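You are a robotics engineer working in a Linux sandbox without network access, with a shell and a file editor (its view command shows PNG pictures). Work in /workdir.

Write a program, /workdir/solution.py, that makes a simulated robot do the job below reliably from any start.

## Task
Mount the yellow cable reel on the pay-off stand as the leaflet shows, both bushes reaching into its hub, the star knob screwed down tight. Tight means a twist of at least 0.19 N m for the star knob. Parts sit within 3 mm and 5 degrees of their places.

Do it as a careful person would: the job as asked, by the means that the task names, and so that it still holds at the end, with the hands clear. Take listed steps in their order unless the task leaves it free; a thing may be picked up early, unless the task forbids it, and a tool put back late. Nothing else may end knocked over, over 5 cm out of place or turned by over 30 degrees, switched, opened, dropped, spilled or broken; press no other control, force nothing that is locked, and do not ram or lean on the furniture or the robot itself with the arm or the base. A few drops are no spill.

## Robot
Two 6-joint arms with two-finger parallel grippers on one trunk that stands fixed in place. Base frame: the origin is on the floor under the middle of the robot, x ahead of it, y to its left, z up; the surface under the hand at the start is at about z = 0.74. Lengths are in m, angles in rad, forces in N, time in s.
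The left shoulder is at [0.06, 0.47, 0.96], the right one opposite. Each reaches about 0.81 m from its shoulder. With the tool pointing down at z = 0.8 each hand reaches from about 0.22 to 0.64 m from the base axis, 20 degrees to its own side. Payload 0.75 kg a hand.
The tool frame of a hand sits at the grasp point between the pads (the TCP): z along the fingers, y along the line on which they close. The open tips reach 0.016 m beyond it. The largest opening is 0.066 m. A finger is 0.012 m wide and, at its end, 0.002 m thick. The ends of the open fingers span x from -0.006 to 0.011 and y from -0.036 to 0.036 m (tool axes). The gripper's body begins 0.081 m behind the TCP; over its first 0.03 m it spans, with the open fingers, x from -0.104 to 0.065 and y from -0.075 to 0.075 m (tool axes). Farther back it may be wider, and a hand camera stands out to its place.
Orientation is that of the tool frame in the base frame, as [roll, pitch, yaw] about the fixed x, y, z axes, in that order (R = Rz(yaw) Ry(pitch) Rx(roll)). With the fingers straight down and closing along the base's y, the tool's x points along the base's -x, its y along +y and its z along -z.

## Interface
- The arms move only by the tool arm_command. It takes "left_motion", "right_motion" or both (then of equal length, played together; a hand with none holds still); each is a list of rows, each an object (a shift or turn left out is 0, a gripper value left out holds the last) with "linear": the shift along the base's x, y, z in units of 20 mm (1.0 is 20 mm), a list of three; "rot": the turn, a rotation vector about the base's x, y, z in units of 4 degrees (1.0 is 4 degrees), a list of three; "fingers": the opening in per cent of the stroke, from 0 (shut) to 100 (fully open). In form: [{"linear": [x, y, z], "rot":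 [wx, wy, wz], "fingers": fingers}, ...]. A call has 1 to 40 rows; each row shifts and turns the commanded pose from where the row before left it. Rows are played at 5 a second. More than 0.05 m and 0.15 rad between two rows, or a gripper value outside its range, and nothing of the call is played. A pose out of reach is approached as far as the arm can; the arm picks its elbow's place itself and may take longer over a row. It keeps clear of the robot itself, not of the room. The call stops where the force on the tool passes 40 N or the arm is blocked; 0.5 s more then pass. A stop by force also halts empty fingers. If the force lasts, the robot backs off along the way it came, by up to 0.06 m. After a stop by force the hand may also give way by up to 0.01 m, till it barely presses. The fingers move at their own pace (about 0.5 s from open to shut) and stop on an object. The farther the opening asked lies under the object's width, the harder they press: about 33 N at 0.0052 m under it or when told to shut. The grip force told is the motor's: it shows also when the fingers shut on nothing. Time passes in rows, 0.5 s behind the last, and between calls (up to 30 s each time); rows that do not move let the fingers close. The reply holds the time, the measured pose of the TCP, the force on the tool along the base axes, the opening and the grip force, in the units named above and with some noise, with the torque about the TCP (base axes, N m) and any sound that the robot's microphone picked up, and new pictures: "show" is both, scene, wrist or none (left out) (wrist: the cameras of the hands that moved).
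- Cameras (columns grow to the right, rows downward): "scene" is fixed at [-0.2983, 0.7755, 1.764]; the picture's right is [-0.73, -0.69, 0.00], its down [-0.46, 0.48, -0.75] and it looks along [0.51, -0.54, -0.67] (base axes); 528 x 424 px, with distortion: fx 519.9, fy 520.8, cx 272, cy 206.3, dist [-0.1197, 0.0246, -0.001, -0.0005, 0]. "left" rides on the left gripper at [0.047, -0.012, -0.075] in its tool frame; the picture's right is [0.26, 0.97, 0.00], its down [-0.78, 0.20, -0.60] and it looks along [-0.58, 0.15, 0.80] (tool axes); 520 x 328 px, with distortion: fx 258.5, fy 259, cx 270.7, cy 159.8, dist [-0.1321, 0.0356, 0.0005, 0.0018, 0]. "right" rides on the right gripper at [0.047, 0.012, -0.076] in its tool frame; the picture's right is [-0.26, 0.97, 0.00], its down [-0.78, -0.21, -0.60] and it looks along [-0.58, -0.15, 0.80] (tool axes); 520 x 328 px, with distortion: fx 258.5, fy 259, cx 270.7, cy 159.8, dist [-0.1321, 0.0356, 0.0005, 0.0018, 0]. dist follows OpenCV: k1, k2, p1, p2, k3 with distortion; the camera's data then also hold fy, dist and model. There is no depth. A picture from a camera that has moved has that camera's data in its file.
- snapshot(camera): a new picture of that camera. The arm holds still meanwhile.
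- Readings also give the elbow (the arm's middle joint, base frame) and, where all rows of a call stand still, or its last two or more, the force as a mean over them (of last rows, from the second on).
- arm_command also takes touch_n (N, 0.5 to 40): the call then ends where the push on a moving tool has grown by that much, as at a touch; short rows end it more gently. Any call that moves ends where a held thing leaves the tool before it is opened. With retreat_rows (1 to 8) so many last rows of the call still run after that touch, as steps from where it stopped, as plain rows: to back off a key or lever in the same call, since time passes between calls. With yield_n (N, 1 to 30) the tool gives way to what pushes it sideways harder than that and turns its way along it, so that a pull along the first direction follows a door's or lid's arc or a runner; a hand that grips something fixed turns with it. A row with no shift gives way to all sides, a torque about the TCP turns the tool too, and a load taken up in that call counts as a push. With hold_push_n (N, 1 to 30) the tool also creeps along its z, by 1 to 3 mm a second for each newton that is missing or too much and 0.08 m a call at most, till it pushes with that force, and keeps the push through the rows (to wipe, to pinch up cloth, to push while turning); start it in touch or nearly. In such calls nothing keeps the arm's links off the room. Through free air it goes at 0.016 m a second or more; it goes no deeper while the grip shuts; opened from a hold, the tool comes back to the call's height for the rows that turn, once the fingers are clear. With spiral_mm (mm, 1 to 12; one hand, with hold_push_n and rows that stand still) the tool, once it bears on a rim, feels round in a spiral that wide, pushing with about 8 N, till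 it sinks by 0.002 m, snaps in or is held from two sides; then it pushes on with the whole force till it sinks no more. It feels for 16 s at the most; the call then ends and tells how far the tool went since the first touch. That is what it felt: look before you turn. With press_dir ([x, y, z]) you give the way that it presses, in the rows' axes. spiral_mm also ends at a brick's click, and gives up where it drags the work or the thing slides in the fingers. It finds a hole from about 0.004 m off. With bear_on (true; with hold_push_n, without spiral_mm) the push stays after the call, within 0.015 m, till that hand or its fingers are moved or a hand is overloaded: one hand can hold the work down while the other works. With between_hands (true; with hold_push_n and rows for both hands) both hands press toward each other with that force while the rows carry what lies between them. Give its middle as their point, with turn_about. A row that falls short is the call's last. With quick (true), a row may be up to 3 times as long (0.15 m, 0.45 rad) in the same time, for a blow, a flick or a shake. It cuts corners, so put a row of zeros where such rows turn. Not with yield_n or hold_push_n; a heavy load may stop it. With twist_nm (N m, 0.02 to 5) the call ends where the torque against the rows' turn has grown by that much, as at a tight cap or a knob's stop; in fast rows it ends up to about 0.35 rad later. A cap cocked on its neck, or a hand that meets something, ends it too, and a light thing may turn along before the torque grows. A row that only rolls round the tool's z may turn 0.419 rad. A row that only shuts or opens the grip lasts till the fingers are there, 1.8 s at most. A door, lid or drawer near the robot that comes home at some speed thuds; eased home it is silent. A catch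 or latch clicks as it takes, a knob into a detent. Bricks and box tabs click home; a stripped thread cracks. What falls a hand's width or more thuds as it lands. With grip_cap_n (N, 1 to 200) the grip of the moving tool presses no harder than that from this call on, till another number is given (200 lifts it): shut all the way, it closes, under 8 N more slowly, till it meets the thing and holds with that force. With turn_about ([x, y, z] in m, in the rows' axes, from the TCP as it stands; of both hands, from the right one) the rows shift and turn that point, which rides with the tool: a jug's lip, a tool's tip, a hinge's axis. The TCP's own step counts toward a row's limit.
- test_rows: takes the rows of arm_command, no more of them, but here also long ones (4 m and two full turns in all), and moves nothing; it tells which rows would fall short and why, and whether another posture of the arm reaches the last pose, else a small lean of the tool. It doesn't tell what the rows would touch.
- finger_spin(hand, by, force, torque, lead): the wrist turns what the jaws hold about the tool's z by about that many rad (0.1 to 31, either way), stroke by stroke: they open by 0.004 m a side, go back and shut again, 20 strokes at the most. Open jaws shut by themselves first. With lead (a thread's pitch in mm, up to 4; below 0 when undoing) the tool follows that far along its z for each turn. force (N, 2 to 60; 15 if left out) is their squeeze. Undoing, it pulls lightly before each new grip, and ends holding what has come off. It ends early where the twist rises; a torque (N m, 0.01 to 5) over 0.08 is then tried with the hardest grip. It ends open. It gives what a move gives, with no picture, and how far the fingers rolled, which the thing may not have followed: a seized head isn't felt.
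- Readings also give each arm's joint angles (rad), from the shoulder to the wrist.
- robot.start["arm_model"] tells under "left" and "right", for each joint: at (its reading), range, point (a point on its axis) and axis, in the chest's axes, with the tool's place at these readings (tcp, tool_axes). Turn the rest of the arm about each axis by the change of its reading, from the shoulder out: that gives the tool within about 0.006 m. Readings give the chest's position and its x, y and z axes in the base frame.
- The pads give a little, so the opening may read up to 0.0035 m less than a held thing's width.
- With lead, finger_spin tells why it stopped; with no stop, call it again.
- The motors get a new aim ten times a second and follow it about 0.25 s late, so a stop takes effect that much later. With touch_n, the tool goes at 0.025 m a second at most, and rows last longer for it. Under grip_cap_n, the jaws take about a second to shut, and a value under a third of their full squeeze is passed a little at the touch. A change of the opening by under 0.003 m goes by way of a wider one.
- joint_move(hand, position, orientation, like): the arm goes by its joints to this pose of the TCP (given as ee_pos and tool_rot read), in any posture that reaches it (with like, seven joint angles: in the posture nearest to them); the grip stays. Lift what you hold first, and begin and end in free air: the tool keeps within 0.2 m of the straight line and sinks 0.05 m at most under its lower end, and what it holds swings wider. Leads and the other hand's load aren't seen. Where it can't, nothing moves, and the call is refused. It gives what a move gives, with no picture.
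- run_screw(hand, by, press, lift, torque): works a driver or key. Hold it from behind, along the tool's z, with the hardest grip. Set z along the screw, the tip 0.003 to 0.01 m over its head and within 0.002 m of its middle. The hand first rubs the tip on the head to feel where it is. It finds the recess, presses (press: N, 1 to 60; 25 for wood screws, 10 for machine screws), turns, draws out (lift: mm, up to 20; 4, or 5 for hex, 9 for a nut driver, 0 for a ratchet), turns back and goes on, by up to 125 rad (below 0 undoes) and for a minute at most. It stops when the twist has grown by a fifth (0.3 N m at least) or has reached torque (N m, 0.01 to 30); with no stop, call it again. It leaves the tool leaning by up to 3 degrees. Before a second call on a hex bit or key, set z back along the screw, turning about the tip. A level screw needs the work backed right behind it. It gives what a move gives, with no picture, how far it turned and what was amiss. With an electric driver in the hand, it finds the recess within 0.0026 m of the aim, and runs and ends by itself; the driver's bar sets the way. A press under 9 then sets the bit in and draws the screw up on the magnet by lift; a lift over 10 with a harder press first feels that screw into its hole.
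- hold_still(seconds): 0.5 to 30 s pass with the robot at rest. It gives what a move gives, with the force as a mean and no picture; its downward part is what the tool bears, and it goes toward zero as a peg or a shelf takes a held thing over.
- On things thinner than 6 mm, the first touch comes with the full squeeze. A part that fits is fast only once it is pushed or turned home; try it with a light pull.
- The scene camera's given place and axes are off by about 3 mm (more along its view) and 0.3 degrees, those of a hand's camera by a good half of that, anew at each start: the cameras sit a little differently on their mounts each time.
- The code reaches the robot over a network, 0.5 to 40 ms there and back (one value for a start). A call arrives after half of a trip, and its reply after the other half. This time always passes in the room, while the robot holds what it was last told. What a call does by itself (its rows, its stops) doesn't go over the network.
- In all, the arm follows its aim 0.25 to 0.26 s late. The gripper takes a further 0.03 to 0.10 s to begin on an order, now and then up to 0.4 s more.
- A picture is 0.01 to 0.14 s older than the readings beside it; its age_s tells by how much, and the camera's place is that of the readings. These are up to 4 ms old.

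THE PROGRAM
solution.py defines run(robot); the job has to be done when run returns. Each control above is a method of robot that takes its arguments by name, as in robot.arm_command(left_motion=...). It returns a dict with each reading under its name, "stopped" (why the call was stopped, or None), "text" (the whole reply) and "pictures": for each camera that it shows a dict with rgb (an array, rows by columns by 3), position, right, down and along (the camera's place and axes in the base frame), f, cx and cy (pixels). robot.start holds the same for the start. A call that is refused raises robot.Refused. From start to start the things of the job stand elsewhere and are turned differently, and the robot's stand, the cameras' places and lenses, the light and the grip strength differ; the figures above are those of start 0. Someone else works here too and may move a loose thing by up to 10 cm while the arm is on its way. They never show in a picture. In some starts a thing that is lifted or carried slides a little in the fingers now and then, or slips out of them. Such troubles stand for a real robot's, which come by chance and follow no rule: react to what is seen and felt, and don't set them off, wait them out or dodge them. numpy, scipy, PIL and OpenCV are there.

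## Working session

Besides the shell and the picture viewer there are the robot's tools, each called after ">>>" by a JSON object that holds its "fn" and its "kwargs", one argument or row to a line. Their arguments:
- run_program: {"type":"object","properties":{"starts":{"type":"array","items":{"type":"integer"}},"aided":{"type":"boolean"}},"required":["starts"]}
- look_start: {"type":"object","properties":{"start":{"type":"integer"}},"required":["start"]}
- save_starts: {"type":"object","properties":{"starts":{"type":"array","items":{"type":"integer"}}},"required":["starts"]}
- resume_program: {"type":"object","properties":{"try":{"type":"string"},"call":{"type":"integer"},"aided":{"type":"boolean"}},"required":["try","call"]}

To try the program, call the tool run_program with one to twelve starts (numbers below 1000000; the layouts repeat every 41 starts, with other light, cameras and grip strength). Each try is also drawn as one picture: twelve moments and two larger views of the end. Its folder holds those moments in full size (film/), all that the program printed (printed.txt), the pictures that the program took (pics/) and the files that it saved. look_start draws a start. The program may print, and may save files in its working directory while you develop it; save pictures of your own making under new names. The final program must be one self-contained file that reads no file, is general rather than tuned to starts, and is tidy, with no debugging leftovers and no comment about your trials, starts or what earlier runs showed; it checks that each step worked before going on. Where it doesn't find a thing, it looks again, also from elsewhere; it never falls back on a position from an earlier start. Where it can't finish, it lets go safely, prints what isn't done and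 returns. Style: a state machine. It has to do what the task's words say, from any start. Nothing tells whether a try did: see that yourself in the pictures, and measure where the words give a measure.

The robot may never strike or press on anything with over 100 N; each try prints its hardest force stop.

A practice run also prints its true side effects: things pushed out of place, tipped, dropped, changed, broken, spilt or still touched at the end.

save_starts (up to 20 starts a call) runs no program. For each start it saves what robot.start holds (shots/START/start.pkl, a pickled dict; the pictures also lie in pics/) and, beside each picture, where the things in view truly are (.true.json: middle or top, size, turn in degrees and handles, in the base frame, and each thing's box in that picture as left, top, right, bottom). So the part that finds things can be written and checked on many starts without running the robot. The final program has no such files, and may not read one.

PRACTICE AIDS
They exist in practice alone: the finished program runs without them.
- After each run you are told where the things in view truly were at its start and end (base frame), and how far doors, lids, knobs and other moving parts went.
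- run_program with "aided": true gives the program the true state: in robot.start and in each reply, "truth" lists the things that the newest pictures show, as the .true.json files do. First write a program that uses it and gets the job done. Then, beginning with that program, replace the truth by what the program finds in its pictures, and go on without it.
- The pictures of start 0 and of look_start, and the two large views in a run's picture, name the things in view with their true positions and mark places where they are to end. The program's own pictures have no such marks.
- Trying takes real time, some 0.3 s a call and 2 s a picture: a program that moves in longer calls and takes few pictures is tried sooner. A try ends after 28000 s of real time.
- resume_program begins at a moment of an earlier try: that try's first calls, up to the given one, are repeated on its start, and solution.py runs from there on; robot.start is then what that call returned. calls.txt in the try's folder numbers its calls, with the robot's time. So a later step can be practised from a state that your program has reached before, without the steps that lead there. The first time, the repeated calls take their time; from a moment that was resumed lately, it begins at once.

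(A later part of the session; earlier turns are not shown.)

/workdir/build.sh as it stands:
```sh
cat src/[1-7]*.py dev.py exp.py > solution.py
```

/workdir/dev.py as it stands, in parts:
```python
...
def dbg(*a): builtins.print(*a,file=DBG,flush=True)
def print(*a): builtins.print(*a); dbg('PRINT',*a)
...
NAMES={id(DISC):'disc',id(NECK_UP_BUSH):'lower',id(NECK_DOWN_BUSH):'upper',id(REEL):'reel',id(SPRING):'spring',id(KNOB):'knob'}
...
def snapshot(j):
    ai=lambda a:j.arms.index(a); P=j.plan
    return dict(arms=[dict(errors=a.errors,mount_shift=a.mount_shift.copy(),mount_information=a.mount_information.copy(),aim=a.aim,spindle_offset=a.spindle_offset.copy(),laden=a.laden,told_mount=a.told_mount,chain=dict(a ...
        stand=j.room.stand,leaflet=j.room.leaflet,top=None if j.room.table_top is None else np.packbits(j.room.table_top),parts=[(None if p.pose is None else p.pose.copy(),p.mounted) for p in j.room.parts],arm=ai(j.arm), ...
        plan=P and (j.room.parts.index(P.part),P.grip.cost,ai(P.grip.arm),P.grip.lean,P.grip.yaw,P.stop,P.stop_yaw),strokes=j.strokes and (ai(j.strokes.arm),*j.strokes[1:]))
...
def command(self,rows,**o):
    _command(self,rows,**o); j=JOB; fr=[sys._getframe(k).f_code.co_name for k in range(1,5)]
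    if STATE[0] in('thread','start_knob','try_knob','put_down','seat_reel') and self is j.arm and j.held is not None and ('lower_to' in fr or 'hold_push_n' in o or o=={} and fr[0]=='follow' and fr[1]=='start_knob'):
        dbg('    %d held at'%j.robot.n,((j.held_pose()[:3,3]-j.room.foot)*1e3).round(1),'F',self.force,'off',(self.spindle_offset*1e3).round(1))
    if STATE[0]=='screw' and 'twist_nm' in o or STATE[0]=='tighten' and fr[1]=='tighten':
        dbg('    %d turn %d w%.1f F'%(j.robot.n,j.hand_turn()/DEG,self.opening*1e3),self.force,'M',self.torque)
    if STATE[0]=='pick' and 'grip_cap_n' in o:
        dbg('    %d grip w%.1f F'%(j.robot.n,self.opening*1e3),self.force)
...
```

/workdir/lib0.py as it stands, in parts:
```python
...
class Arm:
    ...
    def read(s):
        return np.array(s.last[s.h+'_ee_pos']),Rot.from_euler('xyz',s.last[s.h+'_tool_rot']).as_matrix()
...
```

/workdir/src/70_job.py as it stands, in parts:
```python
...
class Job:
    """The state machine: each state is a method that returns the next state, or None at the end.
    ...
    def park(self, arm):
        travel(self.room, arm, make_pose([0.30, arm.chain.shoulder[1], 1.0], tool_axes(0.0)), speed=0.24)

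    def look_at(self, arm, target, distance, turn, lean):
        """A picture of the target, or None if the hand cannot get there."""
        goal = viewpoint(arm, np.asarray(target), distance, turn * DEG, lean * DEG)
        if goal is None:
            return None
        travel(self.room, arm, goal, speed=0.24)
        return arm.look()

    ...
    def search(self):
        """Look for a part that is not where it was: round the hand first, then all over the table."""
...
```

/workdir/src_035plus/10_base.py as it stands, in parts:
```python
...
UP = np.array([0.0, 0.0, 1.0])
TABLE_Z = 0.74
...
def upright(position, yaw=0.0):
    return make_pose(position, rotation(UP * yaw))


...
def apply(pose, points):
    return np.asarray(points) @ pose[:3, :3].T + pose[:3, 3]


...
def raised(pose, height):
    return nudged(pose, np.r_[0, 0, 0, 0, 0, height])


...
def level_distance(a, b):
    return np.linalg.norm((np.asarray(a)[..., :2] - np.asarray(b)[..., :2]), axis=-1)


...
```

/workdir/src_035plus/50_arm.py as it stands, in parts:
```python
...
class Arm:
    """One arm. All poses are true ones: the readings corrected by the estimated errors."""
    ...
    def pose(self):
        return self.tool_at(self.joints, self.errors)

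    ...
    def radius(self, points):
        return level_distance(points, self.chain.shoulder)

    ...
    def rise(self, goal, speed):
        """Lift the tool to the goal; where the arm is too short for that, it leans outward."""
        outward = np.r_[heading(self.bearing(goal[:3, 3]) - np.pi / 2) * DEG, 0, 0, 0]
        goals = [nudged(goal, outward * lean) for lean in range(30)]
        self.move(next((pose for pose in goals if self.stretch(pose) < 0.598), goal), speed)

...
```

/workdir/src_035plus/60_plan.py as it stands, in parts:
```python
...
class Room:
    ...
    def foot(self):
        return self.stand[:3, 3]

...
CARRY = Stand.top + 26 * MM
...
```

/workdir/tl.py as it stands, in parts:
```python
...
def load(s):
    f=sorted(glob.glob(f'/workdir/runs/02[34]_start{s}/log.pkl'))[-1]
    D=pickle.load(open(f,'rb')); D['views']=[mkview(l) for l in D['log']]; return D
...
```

```bash
cd /workdir; python sm.py 039; sed -n '/plan star knob/,$p' runs/039_start56/dbg.txt | grep -v "watch stand" | cut -c1-175 | head -150
```

```text
== 039_start41 disc:L25/0 <<41 Trouble: the cork disc is not where it was.>> search@47 disc:R0/0 put_down@63 disc:L0/-90 lower:R45/-50 reel:L0/0 upper:L25/0 spring:L5/60 knob:R45/-41 [stop 255] stopped in row 5 (right hand): it sank and bears again, or  [stop 268] stopped in row 5 (right hand): it sank and bears again, or  screw@273 [stop 313] stopped in row 31 (left hand): the torque grew by the amoun tighten@314 <<314 The star knob is turned down with a twist of 0.61 N m.>> <<331 The reel is mounted and the star knob is tight.>> END t669 r0.812 b0.843 s0.866 k0.890
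== 039_start45 disc:L15/-70 <<39 Trouble: the cork disc is not where it was.>> search@45 disc:L15/-110 lower:R25/-20 reel:L20/-10 upper:R25/-30 <<187 The upper bush is stuck above its seat.>> jiggle@190 spring:R20/50 knob:R25/18 [stop 262] stopped in row 5 (right hand): it sank and bears again, or  screw@267 [stop 316] stopped in row 22 (left hand): the torque grew by the amoun tighten@317 <<317 The star knob is turned down with a twist of 0.78 N m.>> <<329 The reel is mounted and the star knob is tight.>> END t626 r0.812 b0.843 s0.866 k0.890
== 039_start46 disc:R0/0 put_down@54 disc:L10/0 <<62 Trouble: the cork disc is not where it was.>> search@69 disc:L10/20 lower:R0/0 put_down@119 lower:L15/0 reel:L15/0 upper:L15/50 spring:R0/0 put_down@247 spring:L10/0 knob:R30/-11 put_down@295 knob:L10/-4 [stop 340] stopped in row 5 (left hand): it sank and bears again, or i screw@345 [stop 378] stopped in row 25 (left hand): the torque grew by the amoun tighten@379 <<379 The star knob is turned down with a twist of 0.73 N m.>> <<395 The reel is mounted and the star knob is tight.>> END t729 r0.812 b0.843 s0.866 k0.890
== 039_start48 disc:R35/-50 [stop 53] stopped in row 12 (right hand): the held thing left the tool <<51 Trouble: the right arm was stopped: stopped in row 12 (right hand): the held thing left the tool; the commanded pose is now the measured one.>> search@56 disc:R30/10 lower:L20/-60 reel:L10/0 upper:R35/40 spring:R35/-30 knob:R35/44 [stop 266] stopped in row 5 (right hand): it sank and bears again, or  screw@271 [stop 307] stopped in row 30 (left hand): the torque grew by the amoun tighten@308 <<308 The star knob is turned down with a twist of 0.70 N m.>> <<326 The reel is mounted and the star knob is tight.>> END t630 r0.812 b0.843 s0.866 k0.890
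== 039_start49 disc:L15/30 lower:R0/0 put_down@79 lower:L15/0 reel:L15/0 upper:R0/0 put_down@168 upper:L15/0 spring:L15/0 knob:R5/-4 put_down@256 knob:L15/7 screw@290 [stop 348] stopped in row 20 (left hand): the torque grew by the amoun tighten@349 <<349 The star knob is turned down with a twist of 0.82 N m.>> <<362 The reel is mounted and the star knob is tight.>> END t689 r0.812 b0.843 s0.866 k0.890
== 039_start50 disc:R5/0 <<43 Trouble: the cork disc is not in the fingers.>> search@54 disc:R0/0 put_down@67 disc:L15/-70 lower:L20/0 knob:L15/19 put_down@147 reel:L0/0 upper:R45/40 <<216 The upper bush is stuck above its seat.>> jiggle@218 spring:R45/-30 [stop 262] stopped in row 5 (right hand): it sank and bears again, or  knob:L0/0 [stop 313] stopped in row 5 (left hand): it sank and bears again, or i screw@318 [stop 350] stopped in row 23 (left hand): the torque grew by the amoun tighten@351 <<351 The star knob is turned down with a twist of 0.61 N m.>> <<368 The reel is mounted and the star knob is tight.>> END t740 r0.812 b0.843 s0.866 k0.890
== 039_start52 disc:R35/50 lower:L10/-10 reel:L5/0 upper:R35/-30 spring:R35/-30 knob:R35/92 [stop 213] stopped in row 5 (right hand): it sank and bears again, or  screw@218 [stop 253] stopped in row 30 (left hand): the torque grew by the amoun tighten@254 <<254 The star knob is turned down with a twist of 0.79 N m.>> <<273 The reel is mounted and the star knob is tight.>> END t564 r0.812 b0.843 s0.866 k0.890
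== 039_start53 disc:R35/40 lower:R35/20 reel:L10/0 upper:R35/50 <<184 The upper bush is stuck above its seat.>> jiggle@186 spring:R35/-30 knob:L5/-81 [stop 257] stopped in row 5 (left hand): it sank and bears again, or i screw@262 [stop 296] stopped in row 21 (left hand): the torque grew by the amoun tighten@297 <<297 The star knob is turned down with a twist of 0.81 N m.>> <<315 The reel is mounted and the star knob is tight.>> END t583 r0.812 b0.843 s0.866 k0.890
== 039_start54 disc:R10/-40 lower:R15/110 reel:L25/-30 upper:R10/0 spring:R10/0 knob:R10/13 screw@223 [stop 256] stopped in row 21 (right hand): the torque grew by the amou tighten@257 <<257 The star knob is turned down with a twist of 0.77 N m.>> <<273 The reel is mounted and the star knob is tight.>> END t550 r0.812 b0.843 s0.866 k0.890
== 039_start55 disc:R35/30 [stop 72] stopped in row 5 (right hand): it sank and bears again, or i lower:R35/70 [stop 111] stopped in row 5 (right hand): it sank and bears again, or  [stop 112] stopped in row 8 (right hand): the force on the tool passed reel:L5/0 upper:R35/-40 <<158 Trouble: the upper bush is not where it was.>> search@165 upper:R35/-50 spring:R35/-20 knob:L15/-97 [stop 261] stopped in row 5 (left hand): it sank and bears again, or i screw@266 [stop 311] stopped in row 22 (left hand): the torque grew by the amoun tighten@312 <<312 The star knob is turned down with a twist of 0.67 N m.>> <<328 The reel is mounted and the star knob is tight.>> END t609 r0.812 b0.843 s0.866 k0.890
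== 039_start56 disc:R10/0 lower:R10/-20 reel:L45/-50 upper:R10/0 <<183 The upper bush is stuck above its seat.>> jiggle@185 spring:R10/60 knob:R10/48 [stop 248] stopped in row 7 (right hand): the held thing left the tool <<247 Trouble: the right arm was stopped: stopped in row 7 (right hand): the held thing left the tool; the commanded pose is now the measured one.>> search@251 knob:R10/1 [stop 278] stopped in row 5 (right hand): it sank and bears again, or  [stop 288] stopped in row 5 (right hand): it sank and bears again, or  [stop 310] stopped in row 5 (right hand): it sank and bears again, or  [stop 324] stopped in row 5 (right hand): it sank and bears again, or  [stop 339] stopped in row 5 (right hand): it sank and bears again, or  <<341 Trouble: the star knob does not go onto its stud.>> put_down@344 knob:R10/0 [stop 390] stopped in row 5 (right hand): it sank and bears again, or  [stop 412] stopped in row 5 (right hand): it sank and bears again, or  [stop 423] stopped in row 5 (right hand): it sank and bears again, or  [stop 434] stopped in row 5 (right hand): it sank and bears again, or  [stop 444] stopped in row 5 (right hand): it sank and bears again, or  <<446 Trouble: the star knob does not go onto its stud.>> put_down@449 knob:R10/0 [stop 470] stopped in row 7 (right hand): the held thing left the tool <<469 Trouble: the right arm was stopped: stopped in row 7 (right hand): the held thing left the tool; the commanded pose is now the measured one.>> search@473 knob:R10/-10 [stop 510] stopped in row 5 (right hand): it sank and bears again, or  [stop 529] stopped in row 5 (right hand): it sank and bears again, or  [stop 539] stopped in row 5 (right hand): it sank and bears again, or  [stop 553] stopped in row 5 (right hand): it sank and bears again, or  <<555 Trouble: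 the star knob does not go onto its stud.>> put_down@558 knob:R10/0 knob:R10/-1 [stop 596] stopped in row 5 (right hand): it sank and bears again, or  [stop 609] stopped in row 5 (right hand): it sank and bears again, or  [stop 621] stopped in row 5 (right hand): it sank and bears again, or  [stop 631] stopped in row 5 (right hand): it sank and bears again, or  [stop 656] stopped in row 5 (right hand): it sank and bears again, or  <<658 Trouble: the star knob does not go onto its stud.>> put_down@661 knob:R10/0 [stop 688] stopped in row 5 (right hand): it sank and bears again, or  screw@706 <<706 Trouble: the star knob does not show between the fingers.>> <<712 The star knob is not on the spindle.>> search@715 <<715 The star knob is nowhere to be seen in a pose in which it can be taken.>> give_up@760 <<760 Not done: star knob.>> END t1440 r0.812 b0.843 k0.889
== 039_start58 disc:R20/20 lower:R20/0 reel:L35/-30 upper:R20/0 spring:R20/20 knob:R20/44 [stop 283] stopped in row 5 (right hand): it sank and bears again, or  screw@288 [stop 355] stopped in row 9 (right hand): the torque grew by the amoun tighten@356 <<356 The star knob is turned down with a twist of 0.69 N m.>> <<372 The reel is mounted and the star knob is tight.>> END t682 r0.812 b0.843 s0.866 k0.890
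    plan star knob right lean 10 turn 48 cost 4.2 at [ 0.439 -0.214  0.74 ] stop None
235 t363 APPROACH
    239 approach knob s0.90 n98 d[-0.1  0.6 -1. ] r[ 0.1 -0.1 -0.9] at[ -11.  -128.6   -1. ] tilt0.1 true [0.438, -0.208, 0.752] t0 y8.0
239 t372 PICK
    245 grip w46.4 F [ 0.  -0.1 -0.3]
    247 look_in_hand knob s0.92 n85 d[ 0.1 -0.7  0.4] r[ 0.8 -0.3 -0. ] at[ -12.5 -130.7   28.7] tilt0.6 true [0.436, -0.21, 0.782] t0 y8.0
247 t381 CARRY
   [stop 248] stopped in row 7 (right hand): the held thing left the tool; the commanded pose is now the measured one
   [248] {'heard': 'thud'}
PRINT Trouble: the right arm was stopped: stopped in row 7 (right hand): the held thing left the tool; the commanded pose is now the measured one.
248 t384 RECOVER
251 t387 SEARCH
257 t396 CHOOSE
    plan star knob right lean 10 turn 1 cost 3.0 at [ 0.418 -0.308  0.74 ] stop None
257 t396 APPROACH
    260 approach knob s0.52 n56 d[-0.2 -0.1  0.5] r[0.  0.  0.8] at[ -34.3 -223.5    0.5] tilt0.0 true [0.416, -0.303, 0.752] t180 y-49.0
    260 approach knob s0.64 n69 d[ 0.8  0.  -9.3] r[-0.6 -0.3 -0.6] at[ -33.5 -223.5   -8.8] tilt0.6 true [0.416, -0.303, 0.752] t180 y-49.0
    260 approach knob s0.63 n68 d[-1.3 -0.5 -8.8] r[-0.5 -0.3  0.1] at[ -33.5 -223.5   -8.8] tilt0.6 true [0.416, -0.303, 0.752] t180 y-49.0
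260 t402 PICK
    266 grip w46.3 F [-2.2 -0.5  8.7]
    268 look_in_hand knob s0.52 n49 d[-1.5  0.2  1.2] r[0.1 1.1 0.2] at[ -32.9 -223.5   22.5] tilt0.8 true [0.418, -0.303, 0.782] t180 y-49.0
    268 look_in_hand knob s0.53 n50 d[-1.5  0.3  1.2] r[0.1 1.2 0.2] at[ -33.  -223.5   22.5] tilt0.8 true [0.418, -0.303, 0.782] t180 y-49.0
268 t412 CARRY
    271 look_in_hand knob s0.49 n47 d[ 0.3  0.6 -2.5] r[ 2.8 -1.7 -0.4] at[ -0.5   3.5 167.3] tilt2.7 true [0.446, -0.077, 0.928] t176 y-30.0
    271 look_in_hand knob s0.41 n36 d[-2.4 -0.9  1.4] r[-2.9  8.7  0.6] at[ -3.2   2.  171.1] tilt9.9 true [0.446, -0.077, 0.928] t176 y-30.0
272 t418 START_KNOB
    277 centre knob s0.80 n28 d[ 0.4  0.4 -2.4] r[-0.4 -0.1 -2.6] at[  0.1   0.1 151.6] tilt0.5 true [0.447, -0.08, 0.911] t175 y-30.0
   [stop 278] stopped in row 5 (right hand): it sank and bears again, or is held from two sides; the commanded pose is now the measured one
   [278] {'the right tool went since the first touch': [-0.0017, -0.0017, -0.0131]}
    278 held at [  0.1  -0.8 132.1] F [0.8 0.9 2.9] off [ 0.1 -0.6 -0.5]
    280 held at [ -0.6  -0.  131.7] F [-6.2 -8.2 -0.4] off [ 0.1 -0.6 -0.5]
280 t441 TRY_KNOB
    281 held at [ -0.9   0.4 163.9] F [-7.6 -8.2 -2.5] off [ 0.1 -0.6 -0.5]
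    284 look_in_hand knob s0.41 n37 d[-1.5 -1.1 -0.6] r[-3.   5.9 -2.7] at[ -2.3  -1.1 155.2] tilt8.7 true [0.447, -0.08, 0.912] t175 y-30.0
    284 look_in_hand knob s0.46 n41 d[-1.9 -0.6 -0.6] r[-1.8  6.9 -0.2] at[ -2.7  -0.7 155.2] tilt9.2 true [0.447, -0.08, 0.912] t175 y-30.0
284 t449 START_KNOB
    287 centre knob s0.74 n28 d[ 0.3  0.2 -2. ] r[-0.2 -0.2 -3.9] at[  0.3  -0.3 152.7] tilt0.4 true [0.446, -0.079, 0.912] t174 y-30.0
   [stop 288] stopped in row 5 (right hand): it sank and bears again, or is held from two sides; the commanded pose is now the measured one
   [288] {'the right tool went since the first touch': [-0.0006, -0.002, -0.0123]}
    288 held at [ -0.1  -0.8 132.9] F [1.7 1.5 1.3] off [ 0.4 -0.4 -2.6]
    290 held at [ -0.2   0.3 131.8] F [-6.7 -8.3 -0.5] off [ 0.4 -0.4 -2.6]
290 t471 TRY_KNOB
    291 held at [ -1.4  -0.3 152.7] F [-5.2 -6.2 -3.3] off [ 0.4 -0.4 -2.6]
    294 look_in_hand knob s0.47 n42 d[-1.9 -0.6 -0.5] r[-1.9  6.7  0.5] at[ -2.2   0.4 162. ] tilt9.6 true [0.447, -0.079, 0.919] t175 y-30.0
    294 look_in_hand knob s0.46 n42 d[-2.  -0.6 -0.5] r[-1.8  6.9  0.5] at[ -2.2   0.4 162. ] tilt9.7 true [0.447, -0.079, 0.919] t175 y-30.0
294 t479 START_KNOB
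    300 centre knob s0.72 n26 d[-0.3 -0.4  0.3] r[-0.2 -0.2 -4.9] at[ -0.7  -0.6 156.3] tilt0.4 true [0.446, -0.08, 0.915] t174 y-30.0
    307 centre knob s0.78 n29 d[ 0.3  0.1 -0.7] r[-0.2  0.1 -4.6] at[  1.   -0.2 154.9] tilt0.2 true [0.447, -0.08, 0.914] t173 y-30.0
    309 centre knob s0.77 n27 d[ 0.1  0.  -0.5] r[ 0.2 -0.2 -3.9] at[ -0.1   0.1 154.2] tilt0.5 true [0.446, -0.079, 0.914] t174 y-30.0
   [stop 310] stopped in row 5 (right hand): it sank and bears again, or is held from two sides; the commanded pose is now the measured one
   [310] {'the right tool went since the first touch': [0.0001, -0.0017, -0.0119]}
    310 held at [ -0.2  -1.2 131.9] F [-3.3 -2.4 -3.2] off [ 0.5 -0.7 -3.4]
    312 held at [ -0.  -0. 131.] F [-6.7 -8.  -1.5] off [ 0.5 -0.7 -3.4]
312 t512 TRY_KNOB
    313 held at [ -1.6   0.  151.6] F [-4.7 -4.7 -3.4] off [ 0.5 -0.7 -3.4]
    316 look_in_hand knob s0.44 n40 d[-2.1 -0.8 -0.3] r[-2.3  6.8  0.5] at[ -2.1  -0.4 164.9] tilt9.7 true [0.448, -0.08, 0.921] t175 y-31.0
    316 look_in_hand knob s0.46 n41 d[-2.1 -0.9 -0.3] r[-2.4  6.9  0.5] at[ -2.1  -0.5 164.9] tilt9.9 true [0.448, -0.08, 0.921] t175 y-31.0
316 t520 START_KNOB
    323 centre knob s0.75 n27 d[0.3 0.2 1.2] r[ 0.7 -0.9 -0.6] at[  0.1  -0.  157.3] tilt1.0 true [0.447, -0.08, 0.916] t174 y-30.0
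   [stop 324] stopped in row 5 (right hand): it sank and bears again, or is held from two sides; the commanded pose is now the measured one
   [324] {'the right tool went since the first touch': [-0.0018, -0.0022, -0.0134]}
    324 held at [  0.4  -0.6 132.4] F [0.9 0.7 2. ] off [ 0.8 -0.4 -2.2]
    326 held at [  0.2   0.3 131.9] F [-6.9 -8.   0. ] off [ 0.8 -0.4 -2.2]
326 t551 TRY_KNOB
    327 held at [ -1.    0.2 159.2] F [-6.2 -6.9 -4.1] off [ 0.8 -0.4 -2.2]
    330 look_in_hand knob s0.42 n38 d[-2.  -1.  -0.4] r[-3.5  7.3 -0.4] at[ -4.1  -0.1 159.8] tilt10.4 true [0.446, -0.079, 0.916] t176 y-30.0
    330 look_in_hand knob s0.42 n38 d[-2.2 -1.  -0.2] r[-3.2  7.6  0.3] at[ -4.3  -0.1 159.9] tilt10.6 true [0.446, -0.079, 0.916] t176 y-30.0
330 t559 START_KNOB
    334 centre knob s0.68 n23 d[-0.6 -0.7  0. ] r[-0.3 -0.6 -0.8] at[ -0.5  -0.9 154.8] tilt0.4 true [0.446, -0.08, 0.914] t175 y-30.0
    338 centre knob s0.80 n28 d[ 0.4  0.3 -0.6] r[-0.1 -0.5 -0.7] at[  0.2   0.4 154.3] tilt0.3 true [0.447, -0.079, 0.914] t175 y-30.0
   [stop 339] stopped in row 5 (right hand): it sank and bears again, or is held from two sides; the commanded pose is now the measured one
   [339] {'the right tool went since the first touch': [-0.0012, -0.0027, -0.013]}
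    339 held at [  0.2  -1.  131.8] F [-3.2 -1.5 -2.4] off [ 0.6 -0.8 -2.9]
    341 held at [  0.2   0.1 131.2] F [-8.5 -9.8  0.8] off [ 0.6 -0.8 -2.9]
341 t585 TRY_KNOB
    342 held at [  0.4   1.1 164.1] F [-3.  -2.9 -0.8] off [ 0.6 -0.8 -2.9]
PRINT Trouble: the star knob does not go onto its stud.
343 t589 RECOVER
344 t589 PUT_DOWN
    348 look_in_hand knob s0.46 n41 d[-1.9 -0.6 -0.6] r[-1.2  7.2 -2.6] at[  18.2 -210.8   28.4] tilt7.6 true [0.47, -0.29, 0.785] t175 y-52.0
    348 look_in_hand knob s0.49 n43 d[-2.1 -0.1 -0.8] r[-0.1  8.3 -0.3] at[  18.  -210.3   28.2] tilt8.7 true [0.47, -0.29, 0.785] t175 y-52.0
352 t602 CHOOSE
    plan star knob right lean 10 turn 0 cost 3.0 at [ 0.475 -0.296  0.74 ] stop None
352 t602 APPROACH
    355 approach knob s0.43 n46 d[-0.6  0.4  0.6] r[0.1 0.  0.3] at[  21.6 -211.2    0.6] tilt0.1 true [0.472, -0.29, 0.752] t180 y-51.0
    355 approach knob s0.66 n71 d[ 1.1  0.3 -9.8] r[-0.4 -0.4 -0.4] at[  22.8 -210.9   -9.2] tilt0.5 true [0.472, -0.29, 0.752] t180 y-51.0
    355 approach knob s0.66 n71 d[-2.4 -0.6 -9.2] r[-0.4 -0.4 -0.2] at[  22.8 -210.9   -9.2] tilt0.6 true [0.472, -0.29, 0.752] t180 y-51.0
355 t606 PICK
    361 grip w46.3 F [-5.3 -0.8  3.4]
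    363 look_in_hand knob s0.53 n50 d[-1.7  1.9  1.6] r[0.8 1.3 0.4] at[  22.5 -208.4   20.3] tilt1.0 true [0.473, -0.288, 0.781] t179 y-51.0
    363 look_in_hand knob s0.44 n42 d[ 1.8  4.1 -0.5] r[ 7.9 -8.7 -1.5] at[  26.  -206.3   18.2] tilt12.1 true [0.473, -0.288, 0.781] t179 y-51.0
363 t615 CARRY
    366 look_in_hand knob s0.50 n46 d[ 0.5  0.7 -1.5] r[ 3.  -2.3 -0.4] at[ -1.8   1.6 174.8] tilt3.5 true [0.444, -0.079, 0.936] t175 y-30.0
    366 look_in_hand knob s0.44 n39 d[-2.4 -1.2  2.5] r[-3.6  7.8 -0. ] at[ -4.7  -0.2 178.8] tilt8.8 true [0.444, -0.079, 0.936] t175 y-30.0
367 t621 START_KNOB
    373 centre knob s0.80 n23 d[0.7 0.6 3.1] r[-0.1 -0.8 -2.8] at[  0.7   0.8 159.1] tilt0.8 true [0.447, -0.079, 0.918] t175 y-30.0
    380 centre knob s0.90 n27 d[-1.  -1.1 -1. ] r[ 0.5 -0.9 -1.9] at[ -0.8  -1.8 152.8] tilt0.8 true [0.446, -0.081, 0.913] t175 y-31.0
    386 centre knob s0.86 n25 d[0.3 0.3 0.1] r[ 0.4 -0.7 -1.9] at[  0.1   1.1 156.7] tilt0.9 true [0.446, -0.078, 0.916] t175 y-30.0
    389 centre knob s0.88 n30 d[ 0.  -0.1 -0.5] r[ 0.5 -0.7 -2.7] at[ -0.3  -0.2 153.1] tilt0.8 true [0.446, -0.079, 0.913] t175 y-30.0
   [stop 390] stopped in row 5 (right hand): it sank and bears again, or is held from two sides; the commanded pose is now the measured one
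   [390] {'the right tool went since the first touch': [0.0006, -0.0003, -0.0138]}
    390 held at [  0.8  -0.7 128.7] F [0.9 0.6 3.5] off [ 0.6 -1.  -1.1]
    392 held at [  0.2  -0.5 128.7] F [-8.1 -8.5  1.2] off [ 0.6 -1.  -1.1]
392 t655 TRY_KNOB
    393 held at [ -0.1  -1.2 157.9] F [-6.7 -7.5 -2.9] off [ 0.6 -1.  -1.1]
    396 look_in_hand knob s0.53 n48 d[-0.5 -0.4 -0.9] r[-0.9  0.1 -0.6] at[ -1.6   1.5 157.7] tilt2.6 true [0.446, -0.078, 0.918] t179 y-30.0
    396 look_in_hand knob s0.41 n36 d[-1.8 -3.   4.3] r[-8.6  6.6 -4.8] at[ -2.9  -1.1 163. ] tilt12.4 true [0.446, -0.078, 0.918] t179 y-30.0
396 t663 START_KNOB
    401 centre knob s0.91 n29 d[0.5 0.4 2.5] r[-0.1 -0.6 -2.3] at[  0.9   0.6 157.7] tilt0.6 true [0.447, -0.079, 0.918] t178 y-30.0
    405 centre knob s0.93 n28 d[-0.5 -0.6 -1. ] r[ 0.1 -0.1 -3.9] at[ -1.   -0.6 152.8] tilt0.1 true [0.445, -0.079, 0.913] t178 y-30.0
    411 centre knob s0.93 n27 d[0.3 0.2 0.1] r[ 0.1 -0.2 -2. ] at[ -0.2  -0.3 154.6] tilt0.3 true [0.446, -0.079, 0.915] t177 y-30.0
   [stop 412] stopped in row 5 (right hand): it sank and bears again, or is held from two sides; the commanded pose is now the measured one
   [412] {'the right tool went since the first touch': [-0.0013, -0.0028, -0.0136]}
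    412 held at [  0.7  -1.  129.8] F [ 0.7 -0.4  2.7] off [ 1.  -1.   0.4]
    414 held at [  0.3  -0.4 129.4] F [-5.7 -8.6  0.2] off [ 1.  -1.   0.4]
414 t696 TRY_KNOB
    415 held at [ -0.1  -1.  159.4] F [-6.5 -7.  -2.7] off [ 1.  -1.   0.4]
    418 look_in_hand knob s0.52 n49 d[-0.2  0.2 -0.2] r[0.3 0.6 0.4] at[ -3.2   1.7 156.6] tilt3.2 true [0.445, -0.078, 0.917] t178 y-30.0
    418 look_in_hand knob s0.52 n49 d[-0.2  0.2 -0.2] r[0.3 0.6 0.4] at[ -3.2   1.7 156.6] tilt3.2 true [0.445, -0.078, 0.917] t178 y-30.0
418 t704 START_KNOB
    422 centre knob s0.91 n31 d[ 0.  -0.   0.5] r[-0.  -0.8 -2.6] at[ -0.4  -0.3 156.5] tilt0.4 true [0.446, -0.079, 0.917] t178 y-30.0
   [stop 423] stopped in row 5 (right hand): it sank and bears again, or is held from two sides; the commanded pose is now the measured one
   [423] {'the right tool went since the first touch': [-0.0006, -0.0026, -0.0135]}
    423 held at [  0.6  -0.9 130. ] F [1.3 1.5 3.5] off [ 1. -1.  1.]
    425 held at [  0.6  -0.5 129.8] F [-7.  -8.   1.2] off [ 1. -1.  1.]
425 t727 TRY_KNOB
    426 held at [ -0.2  -0.9 160. ] F [-6.9 -7.2 -2.3] off [ 1. -1.  1.]
    429 look_in_hand knob s0.52 n49 d[ 0.  -0.1  0.1] r[-0.1 -0.  -0.1] at[ -1.4   0.8 155.3] tilt2.6 true [0.447, -0.079, 0.916] t179 y-30.0
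    429 look_in_hand knob s0.52 n49 d[ 0.  -0.1  0.1] r[-0.1 -0.1 -0.1] at[ -1.4   0.8 155.3] tilt2.5 true [0.447, -0.079, 0.916] t179 y-30.0
429 t735 START_KNOB
    433 centre knob s0.94 n31 d[0.3 0.3 0.2] r[-0.2 -1.3 -1.5] at[  0.2  -0.2 156.6] tilt1.4 true [0.446, -0.079, 0.917] t178 y-30.0
   [stop 434] stopped in row 5 (right hand): it sank and bears again, or is held from two sides; the commanded pose is now the measured one
   [434] {'the right tool went since the first touch': [-0.0008, -0.0034, -0.0137]}
    434 held at [  1.3  -0.8 130.1] F [0.8 0.3 3.2] off [ 1.3 -0.7  1.1]
    436 held at [  0.6  -0.3 130. ] F [-5.6 -6.5  1. ] off [ 1.3 -0.7  1.1]
436 t761 TRY_KNOB
    437 held at [  0.1  -0.7 161.1] F [-7.3 -7.8 -3. ] off [ 1.3 -0.7  1.1]
    440 look_in_hand knob s0.52 n48 d[-0.2 -0.3  0.1] r[-0.9  0.7 -0.2] at[ -3.4  -1.  154.4] tilt3.7 true [0.445, -0.081, 0.915] t179 y-30.0
    440 look_in_hand knob s0.52 n49 d[-0.2 -0.2  0.1] r[-0.6  0.8 -0. ] at[ -3.4  -0.9 154.4] tilt3.7 true [0.445, -0.081, 0.915] t179 y-30.0
440 t769 START_KNOB
    443 centre knob s0.93 n26 d[-0.2 -0.2  0.3] r[-0.  -1.1 -2.2] at[ -0.3  -0.  155.8] tilt0.4 true [0.446, -0.079, 0.916] t178 y-30.0
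   [stop 444] stopped in row 5 (right hand): it sank and bears again, or is held from two sides; the commanded pose is now the measured one
   [444] {'the right tool went since the first touch': [0.0007, -0.0003, -0.0142]}
    444 held at [  1.1  -0.3 129.5] F [-1.2 -0.5  4.1] off [ 1.1 -1.   1.4]
    446 held at [  0.5   0.  129.4] F [-2.3 -2.7  0.2] off [ 1.1 -1.   1.4]
446 t788 TRY_KNOB
    447 held at [ -0.4  -1.3 158.1] F [-4.1 -6.8 -3.1] off [ 1.1 -1.   1.4]
PRINT Trouble: the star knob does not go onto its stud.
448 t791 RECOVER
449 t792 PUT_DOWN
```

View /workdir/runs/039_start56/film.png

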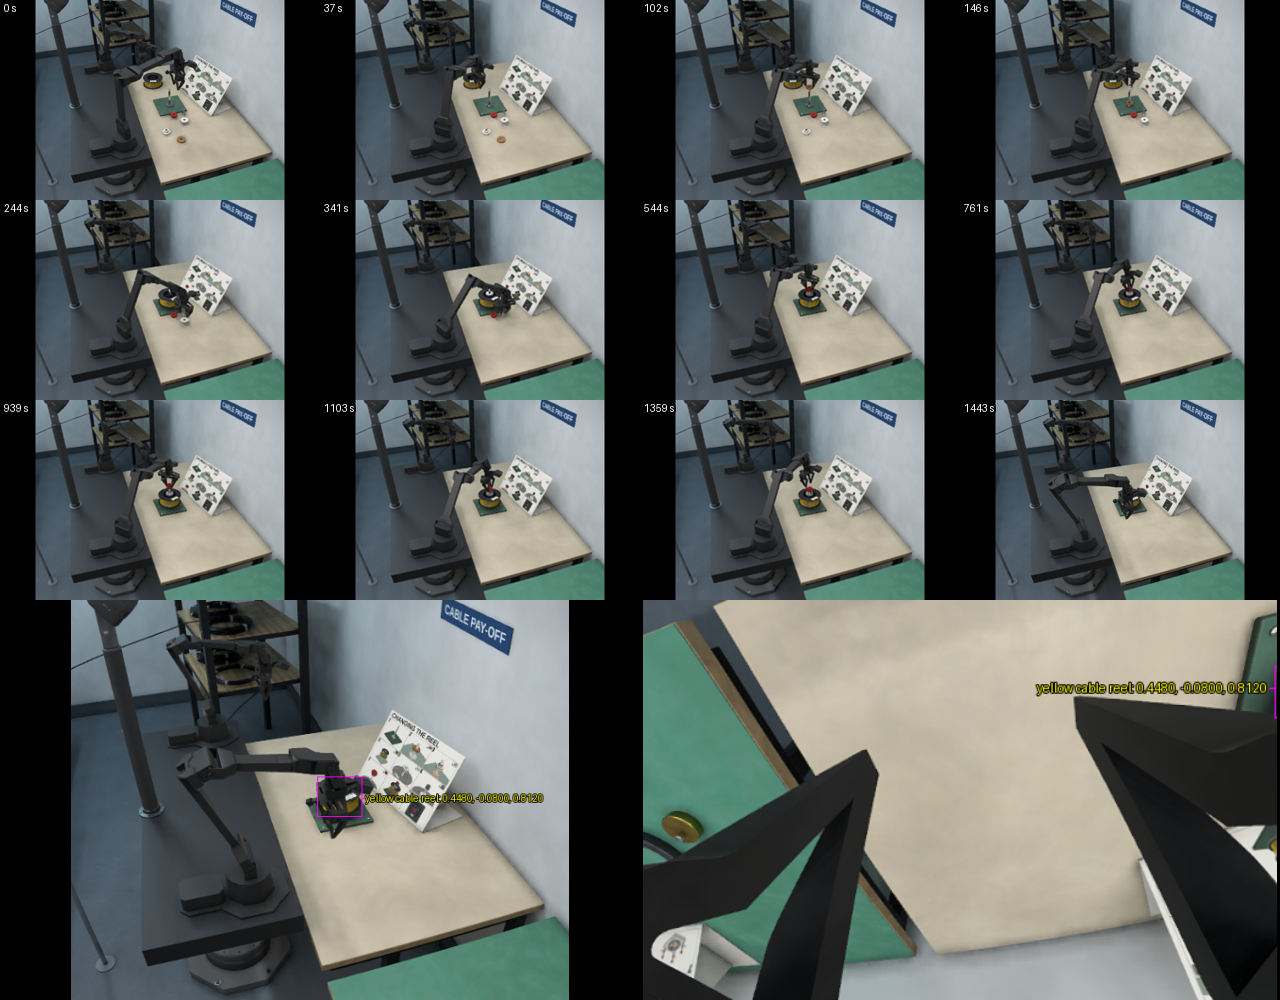

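```bash
cd /workdir; cat > sl.py <<'EOF'
import glob,re,sys
for d in sorted(glob.glob('runs/0[3-9]*')):
    try: T=open(d+'/dbg.txt').read().split('\n'); R=open(d+'/replies.txt').read()
    except: continue
    for i,l in enumerate(T):
        if '[stop' in l and 'left the tool' in l or 'not in the fingers' in l:
            m=re.search(r'stop (\d+)',l); pos=''
            if m:
                r=re.search(r'--- %s .*\n.*ee_pos: (\[.*?\])'%m.group(1),R); pos=r and r.group(1)
            st=[x for x in T[:i] if re.match(r'\d+ t\d+',x)][-1]
            pl=[x for x in T[:i] if x.startswith('    plan')][-1:]
            before=[x[x.index('true'):] for x in T[:i] if 'true' in x][-1:]
            after=[x[x.index('true'):] for x in T[i:] if 'true' in x][:1]
            print(d[5:],st,pl and pl[0][9:22],l.strip()[:32],pos,before,after)
EOF
python sl.py; sed -n '/plan lower/,/plan reel/p' runs/039_start55/dbg.txt | grep -v "watch stand" | cut -c1-175
```

```text
034_start5 200 t351 PICK upper bush le [stop 209] stopped in row 1 (lef [0.3734, 0.0001, 0.7975] ['true [0.373, 0.008, 0.752] t180 y-110.0'] ['true [0.375, 0.006, 0.752] t180 y-115.0']
034_start5 200 t351 PICK upper bush le PRINT Trouble: the upper bush is  ['true [0.373, 0.008, 0.752] t180 y-110.0'] ['true [0.375, 0.006, 0.752] t180 y-115.0']
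034_start5 366 t603 SCREW star knob lef [stop 401] stopped in row 13 (le [0.5021, 0.1175, 0.9274] ['true [0.497, 0.12, 0.898] t0 y95.0'] ['true [0.497, 0.12, 0.891] t0 y153.0']
035_start3 138 t217 CARRY reel right le [stop 139] stopped in row 7 (rig [0.3388, 0.0108, 0.9591] ['true [0.34, -0.002, 0.793] t1 y-22.0'] ['true [0.336, -0.007, 0.773] t0 y-18.0']
035_start48 75 t124 PICK lower bush le PRINT Trouble: the lower bush is  ['true [0.239, -0.066, 0.752] t0 y25.0'] ['true [0.21, 0.019, 0.752] t0 y26.0']
037_start0 164 t230 CARRY star knob rig [stop 166] stopped in row 3 (rig [0.404, 0.1166, 0.9481] ['true [0.397, 0.12, 0.899] t0 y56.0'] ['true [0.397, 0.12, 0.899] t0 y63.0']
039_start48 51 t87 CARRY cork disc rig [stop 53] stopped in row 12 (rig [0.4181, 0.0201, 0.9167] ['true [0.429, -0.3, 0.777] t1 y-8.0'] ['true [0.404, 0.018, 0.761] t9 y39.0']
039_start50 43 t82 PICK cork disc rig PRINT Trouble: the cork disc is   ['true [0.548, -0.226, 0.744] t0 y-106.0'] ['true [0.489, -0.148, 0.744] t0 y-116.0']
039_start56 247 t381 CARRY star knob rig [stop 248] stopped in row 7 (rig [0.4391, -0.2051, 0.945] ['true [0.436, -0.21, 0.782] t0 y8.0'] ['true [0.416, -0.303, 0.752] t180 y-49.0']
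039_start56 469 t820 CARRY star knob rig [stop 470] stopped in row 7 (rig [0.4812, -0.2869, 0.9192] ['true [0.474, -0.289, 0.78] t179 y-52.0'] ['true [0.471, -0.284, 0.752] t180 y-61.0']
    plan lower bush right lean 35 turn 70 cost 7.3 at [ 0.234 -0.194  0.74 ] stop None
77 t126 APPROACH
    81 approach lower s0.91 n138 d[-1.1  1.5 -1.4] r[-0.1 -0.1 -0. ] at[-161.4 -264.7   -1.4] tilt0.1 
81 t137 PICK
    85 grip w27.6 F [-3.1 -2.6  3.1]
    87 look_in_hand lower s0.75 n95 d[0.7 0.5 0.3] r[-0.4 -0.1 -0. ] at[-160.1 -264.1   29.8] tilt0.7 
87 t144 CARRY
    90 look_in_hand lower s0.74 n94 d[-0.3 -0.6  0.1] r[-0.8  0.6  0. ] at[  2.1   3.4 163.2] tilt2.9 
91 t150 THREAD
    95 centre lower s0.90 n84 d[1.9 2.6 1.4] r[ 1.3 -0.1  0. ] at[  2.3   2.7 158.7] tilt1.0 
    102 centre lower s0.88 n81 d[-0.  -0.2 -0.7] r[ 0.9 -0.5 -0. ] at[  0.8  -1.  156.9] tilt1.3 
    108 centre lower s0.90 n83 d[ 0.1 -0.1 -0.3] r[ 0.5 -0.   0. ] at[  0.1   0.5 157.5] tilt1.3 
    109 held at [  0.6   0.3 140.7] F [-3.1 -4.3 -0.4] off [-0.6 -1.3  0.6]
    110 held at [  2.1   2.1 129.2] F [-0.5 -1.4  6.4] off [-0.6 -1.3  0.6]
   [stop 111] stopped in row 5 (right hand): it sank and bears again, or is held from two sides; the commanded pose is now the measured one
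   [111] {'the right tool went since the first touch': [-0.0004, -0.0006, -0.0079]}
    111 held at [  1.4   1.5 121.1] F [-2.9 -3.8  1.9] off [-0.6 -1.3  0.6]
   [stop 112] stopped in row 8 (right hand): the force on the tool passed its limit at 40 N (the readings are from after the stop); the commanded pose is now the measured one
    112 held at [  4.3   7.5 117.4] F [-0.1  0.4  2.6] off [-2.  -2.8  0.6]
114 t177 CHECK
    117 find_on_spindle lower s0.82 n129 d[-0.2 -0.1 -0.3] r[ 0.  -0.3 -0. ] at[-0.2 -0.1 28.7] tilt0.3 
PRINT The lower bush is mounted.
117 t183 CHOOSE
    plan reel left lean 5 turn 0 cost 2.5 at [0.367 0.297 0.74 ] stop None
```

```bash
cd /workdir; cat > exp_drop.py <<'EOF'
RESUME=[]
import random
MOST_TROUBLES,MOST_ATTEMPTS=200,400
class Dropped(Trouble): pass
ST=dict(k=None,count={})
_cmd2=Arm.command
def command2(self,rows,**o):
    if ST['k'] is not None and self is JOB.arm:
        if len(rows)>ST['k']:
            k=ST['k']; ST['k']=None
            rows=[dict(r) for r in rows[:k+1]]; rows[k]['fingers']=100
            _cmd2(self,rows+[{}]*3,**o); raise Dropped('dropped')
        ST['k']-=len(rows)
    _cmd2(self,rows,**o)
Arm.command=command2
_carry=Job.carry
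def carry(self):
    part=self.part; n=NAMES[id(part.body)]
    if 'rnd' not in ST:
        ST['rnd']=random.Random(int(self.room.foot[0]*1e7)); ST['late']=MODE(self)
    if ST['late'] and n in('disc','lower','reel'): return _carry(self)
    ST['k']=ST['rnd'].randint(3,14)
    try:
        _carry(self); ST['k']=None
        self.arm.command([{'fingers':100}]+[{}]*3)
    except Trouble: ST['k']=None
    arm=self.arm; where=arm.pose[:3,3].copy(); self.held=None; arm.laden=False; part.pose=None
    arm.rise(raised(arm.pose,max(TABLE_Z+CARRY+0.03-where[2],0.01)),0.1)
    self.park(self.watcher)
    others=[p for p in self.room.parts if p.body.material==part.body.material and p is not part]
    def mine():
        c=[t for t in self.robot.truth if t['name'].split()[-1]==('bush' if n in('lower','upper') else n)]
        c=[t for t in c if all(o.pose is None or np.linalg.norm(np.array(t['centre'])-apply(o.pose,UP*0.012))>0.012 for o in others)]
        return c[0] if c else None
    t=None
    for turn in(-35,35):
        self.look_at(arm,[*where[:2],TABLE_Z],0.38,turn,-5); t=mine() or t
    if t is None:
        self.park(arm); self.robot.snapshot(camera='scene'); t=mine()
    ST['count'][n]=ST['count'].get(n,0)+1
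    good=False
    if t:
        c=np.array(t['centre']); rel=(c-self.room.foot)*1e3
        want=180 if n=='upper' else 0
        good=abs(t['tilt']-want)<15 or n in('disc','spring','reel') and t['tilt']>165
        dbg('DROP',n,'from r%.0f z%.0f'%(level_distance(where,self.room.foot)*1e3,(where[2]-TABLE_Z)*1e3),'moved %.0f'%(level_distance(where,c)*1e3),'r%.0f z%.0f'%(np.hypot(*rel[:2]),rel[2]),'tilt',t['tilt'],'call',self.robot.n,'GOOD' if good else 'BAD')
        if not good or rel[2]>35:
            a=min(self.arms,key=lambda a:a.radius(c))
            if a is not arm: self.park(arm)
            for d,turn,lean in((0.26,-45,-10),(0.26,45,-10),(0.26,0,25),(0.18,0,0)): self.look_at(a,c,d,turn,lean)
            self.arm=a
    else: dbg('DROP',n,'from r%.0f z%.0f'%(level_distance(where,self.room.foot)*1e3,(where[2]-TABLE_Z)*1e3),'unseen')
    onsp=t and np.hypot(*rel[:2])<12
    if good and not onsp and ST['count'][n]<(2 if n=='reel' else 4):
        r=self.search()
        if r!=self.give_up: return r
        dbg('DROP not found')
    part.mounted=True; part.pose=upright(c-UP*0.012) if t else upright([0,2,0])
    if n=='knob' or n=='reel': return None
    return self.choose
Job.carry=carry
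MODE=lambda job:int(job.room.foot[0]*1e7)%3>0
EOF
cp exp_drop.py exp.py; sh build.sh; python - <<'EOF'
import json,glob
f=sorted(glob.glob('shots/1/pics/*.true.json'))[0]
print(open(f).read()[:1200])
import pickle
s=pickle.load(open('shots/1/start.pkl','rb')); print(s['arm_model']['left'])
EOF
```

```text
{"time_s": 0.0, "things": [{"name": "cork brake disc", "centre": [0.256, 0.037, 0.744], "size": [0.056, 0.056, 0.009], "yaw": 36.0, "tilt": 0, "foot_top_z": [0.74, 0.749], "box": [158, -21, 183, -15]}, {"name": "flanged bush", "centre": [0.284, -0.071, 0.752], "size": [0.052, 0.052, 0.024], "yaw": 36.0, "tilt": 0, "foot_top_z": [0.74, 0.764], "box": [80, -16, 108, -7]}, {"name": "yellow cable reel", "centre": [0.487, 0.261, 0.773], "size": [0.164, 0.164, 0.066], "yaw": 86.0, "tilt": 0, "foot_top_z": [0.74, 0.806], "box": [241, 91, 339, 190]}, {"name": "flanged bush", "centre": [0.404, -0.152, 0.752], "size": [0.052, 0.052, 0.024], "yaw": -67.0, "tilt": 180, "foot_top_z": [0.74, 0.764], "box": [24, 31, 65, 70]}, {"name": "brake spring", "centre": [0.468, -0.253, 0.751], "size": [0.028, 0.027, 0.022], "yaw": 113.0, "tilt": 0, "foot_top_z": [0.74, 0.762], "box": [-1, 68, 12, 87]}, {"name": "star knob", "centre": [0.363, -0.069, 0.752], "size": [0.049, 0.049, 0.024], "yaw": 82.0, "tilt": 0, "foot_top_z": [0.74, 0.764], "box": [75, 13, 113, 50]}]}
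{'at': [0.86935, 0.07208, 0.00017, 1.41599, 0.00122, 1.66993, 0.86656], 'range': [[-3.05433, 3.05433], [-1.81514, 1.22173], [0.0, 0.0], [0.03491, 3.10669], [-3.05433, 3.05433], [-1.8326, 2.19911], [-3.05433, 3.05433]], 'point': [[0.06, 0.47, -0.048], [0.06, 0.47, 0.0], [0.06, 0.47, 0.0], [0.1123, 0.4081, 0.2949], [0.2409, 0.2559, 0.3115], [0.3052, 0.1797, 0.3198], [0.304, 0.181, 0.215]], 'axis': [[0.0, 0.0, -1.0], [0.764, 0.6453, 0.0], [0.0, 0.0, 0.0], [0.764, 0.6453, 0.0], [-0.6431, 0.7613, -0.0827], [0.764, 0.6452, -0.0012], [0.0115, -0.0117, 0.9999]], 'slides': [False, False, False, False, False, False, False], 'tcp': [0.303, 0.1821, 0.12], 'tool_axes': [[-0.9999, 0.002, 0.0107], [0.0022, 0.9999, 0.0116], [-0.0107, 0.0117, -0.9999]]}
```

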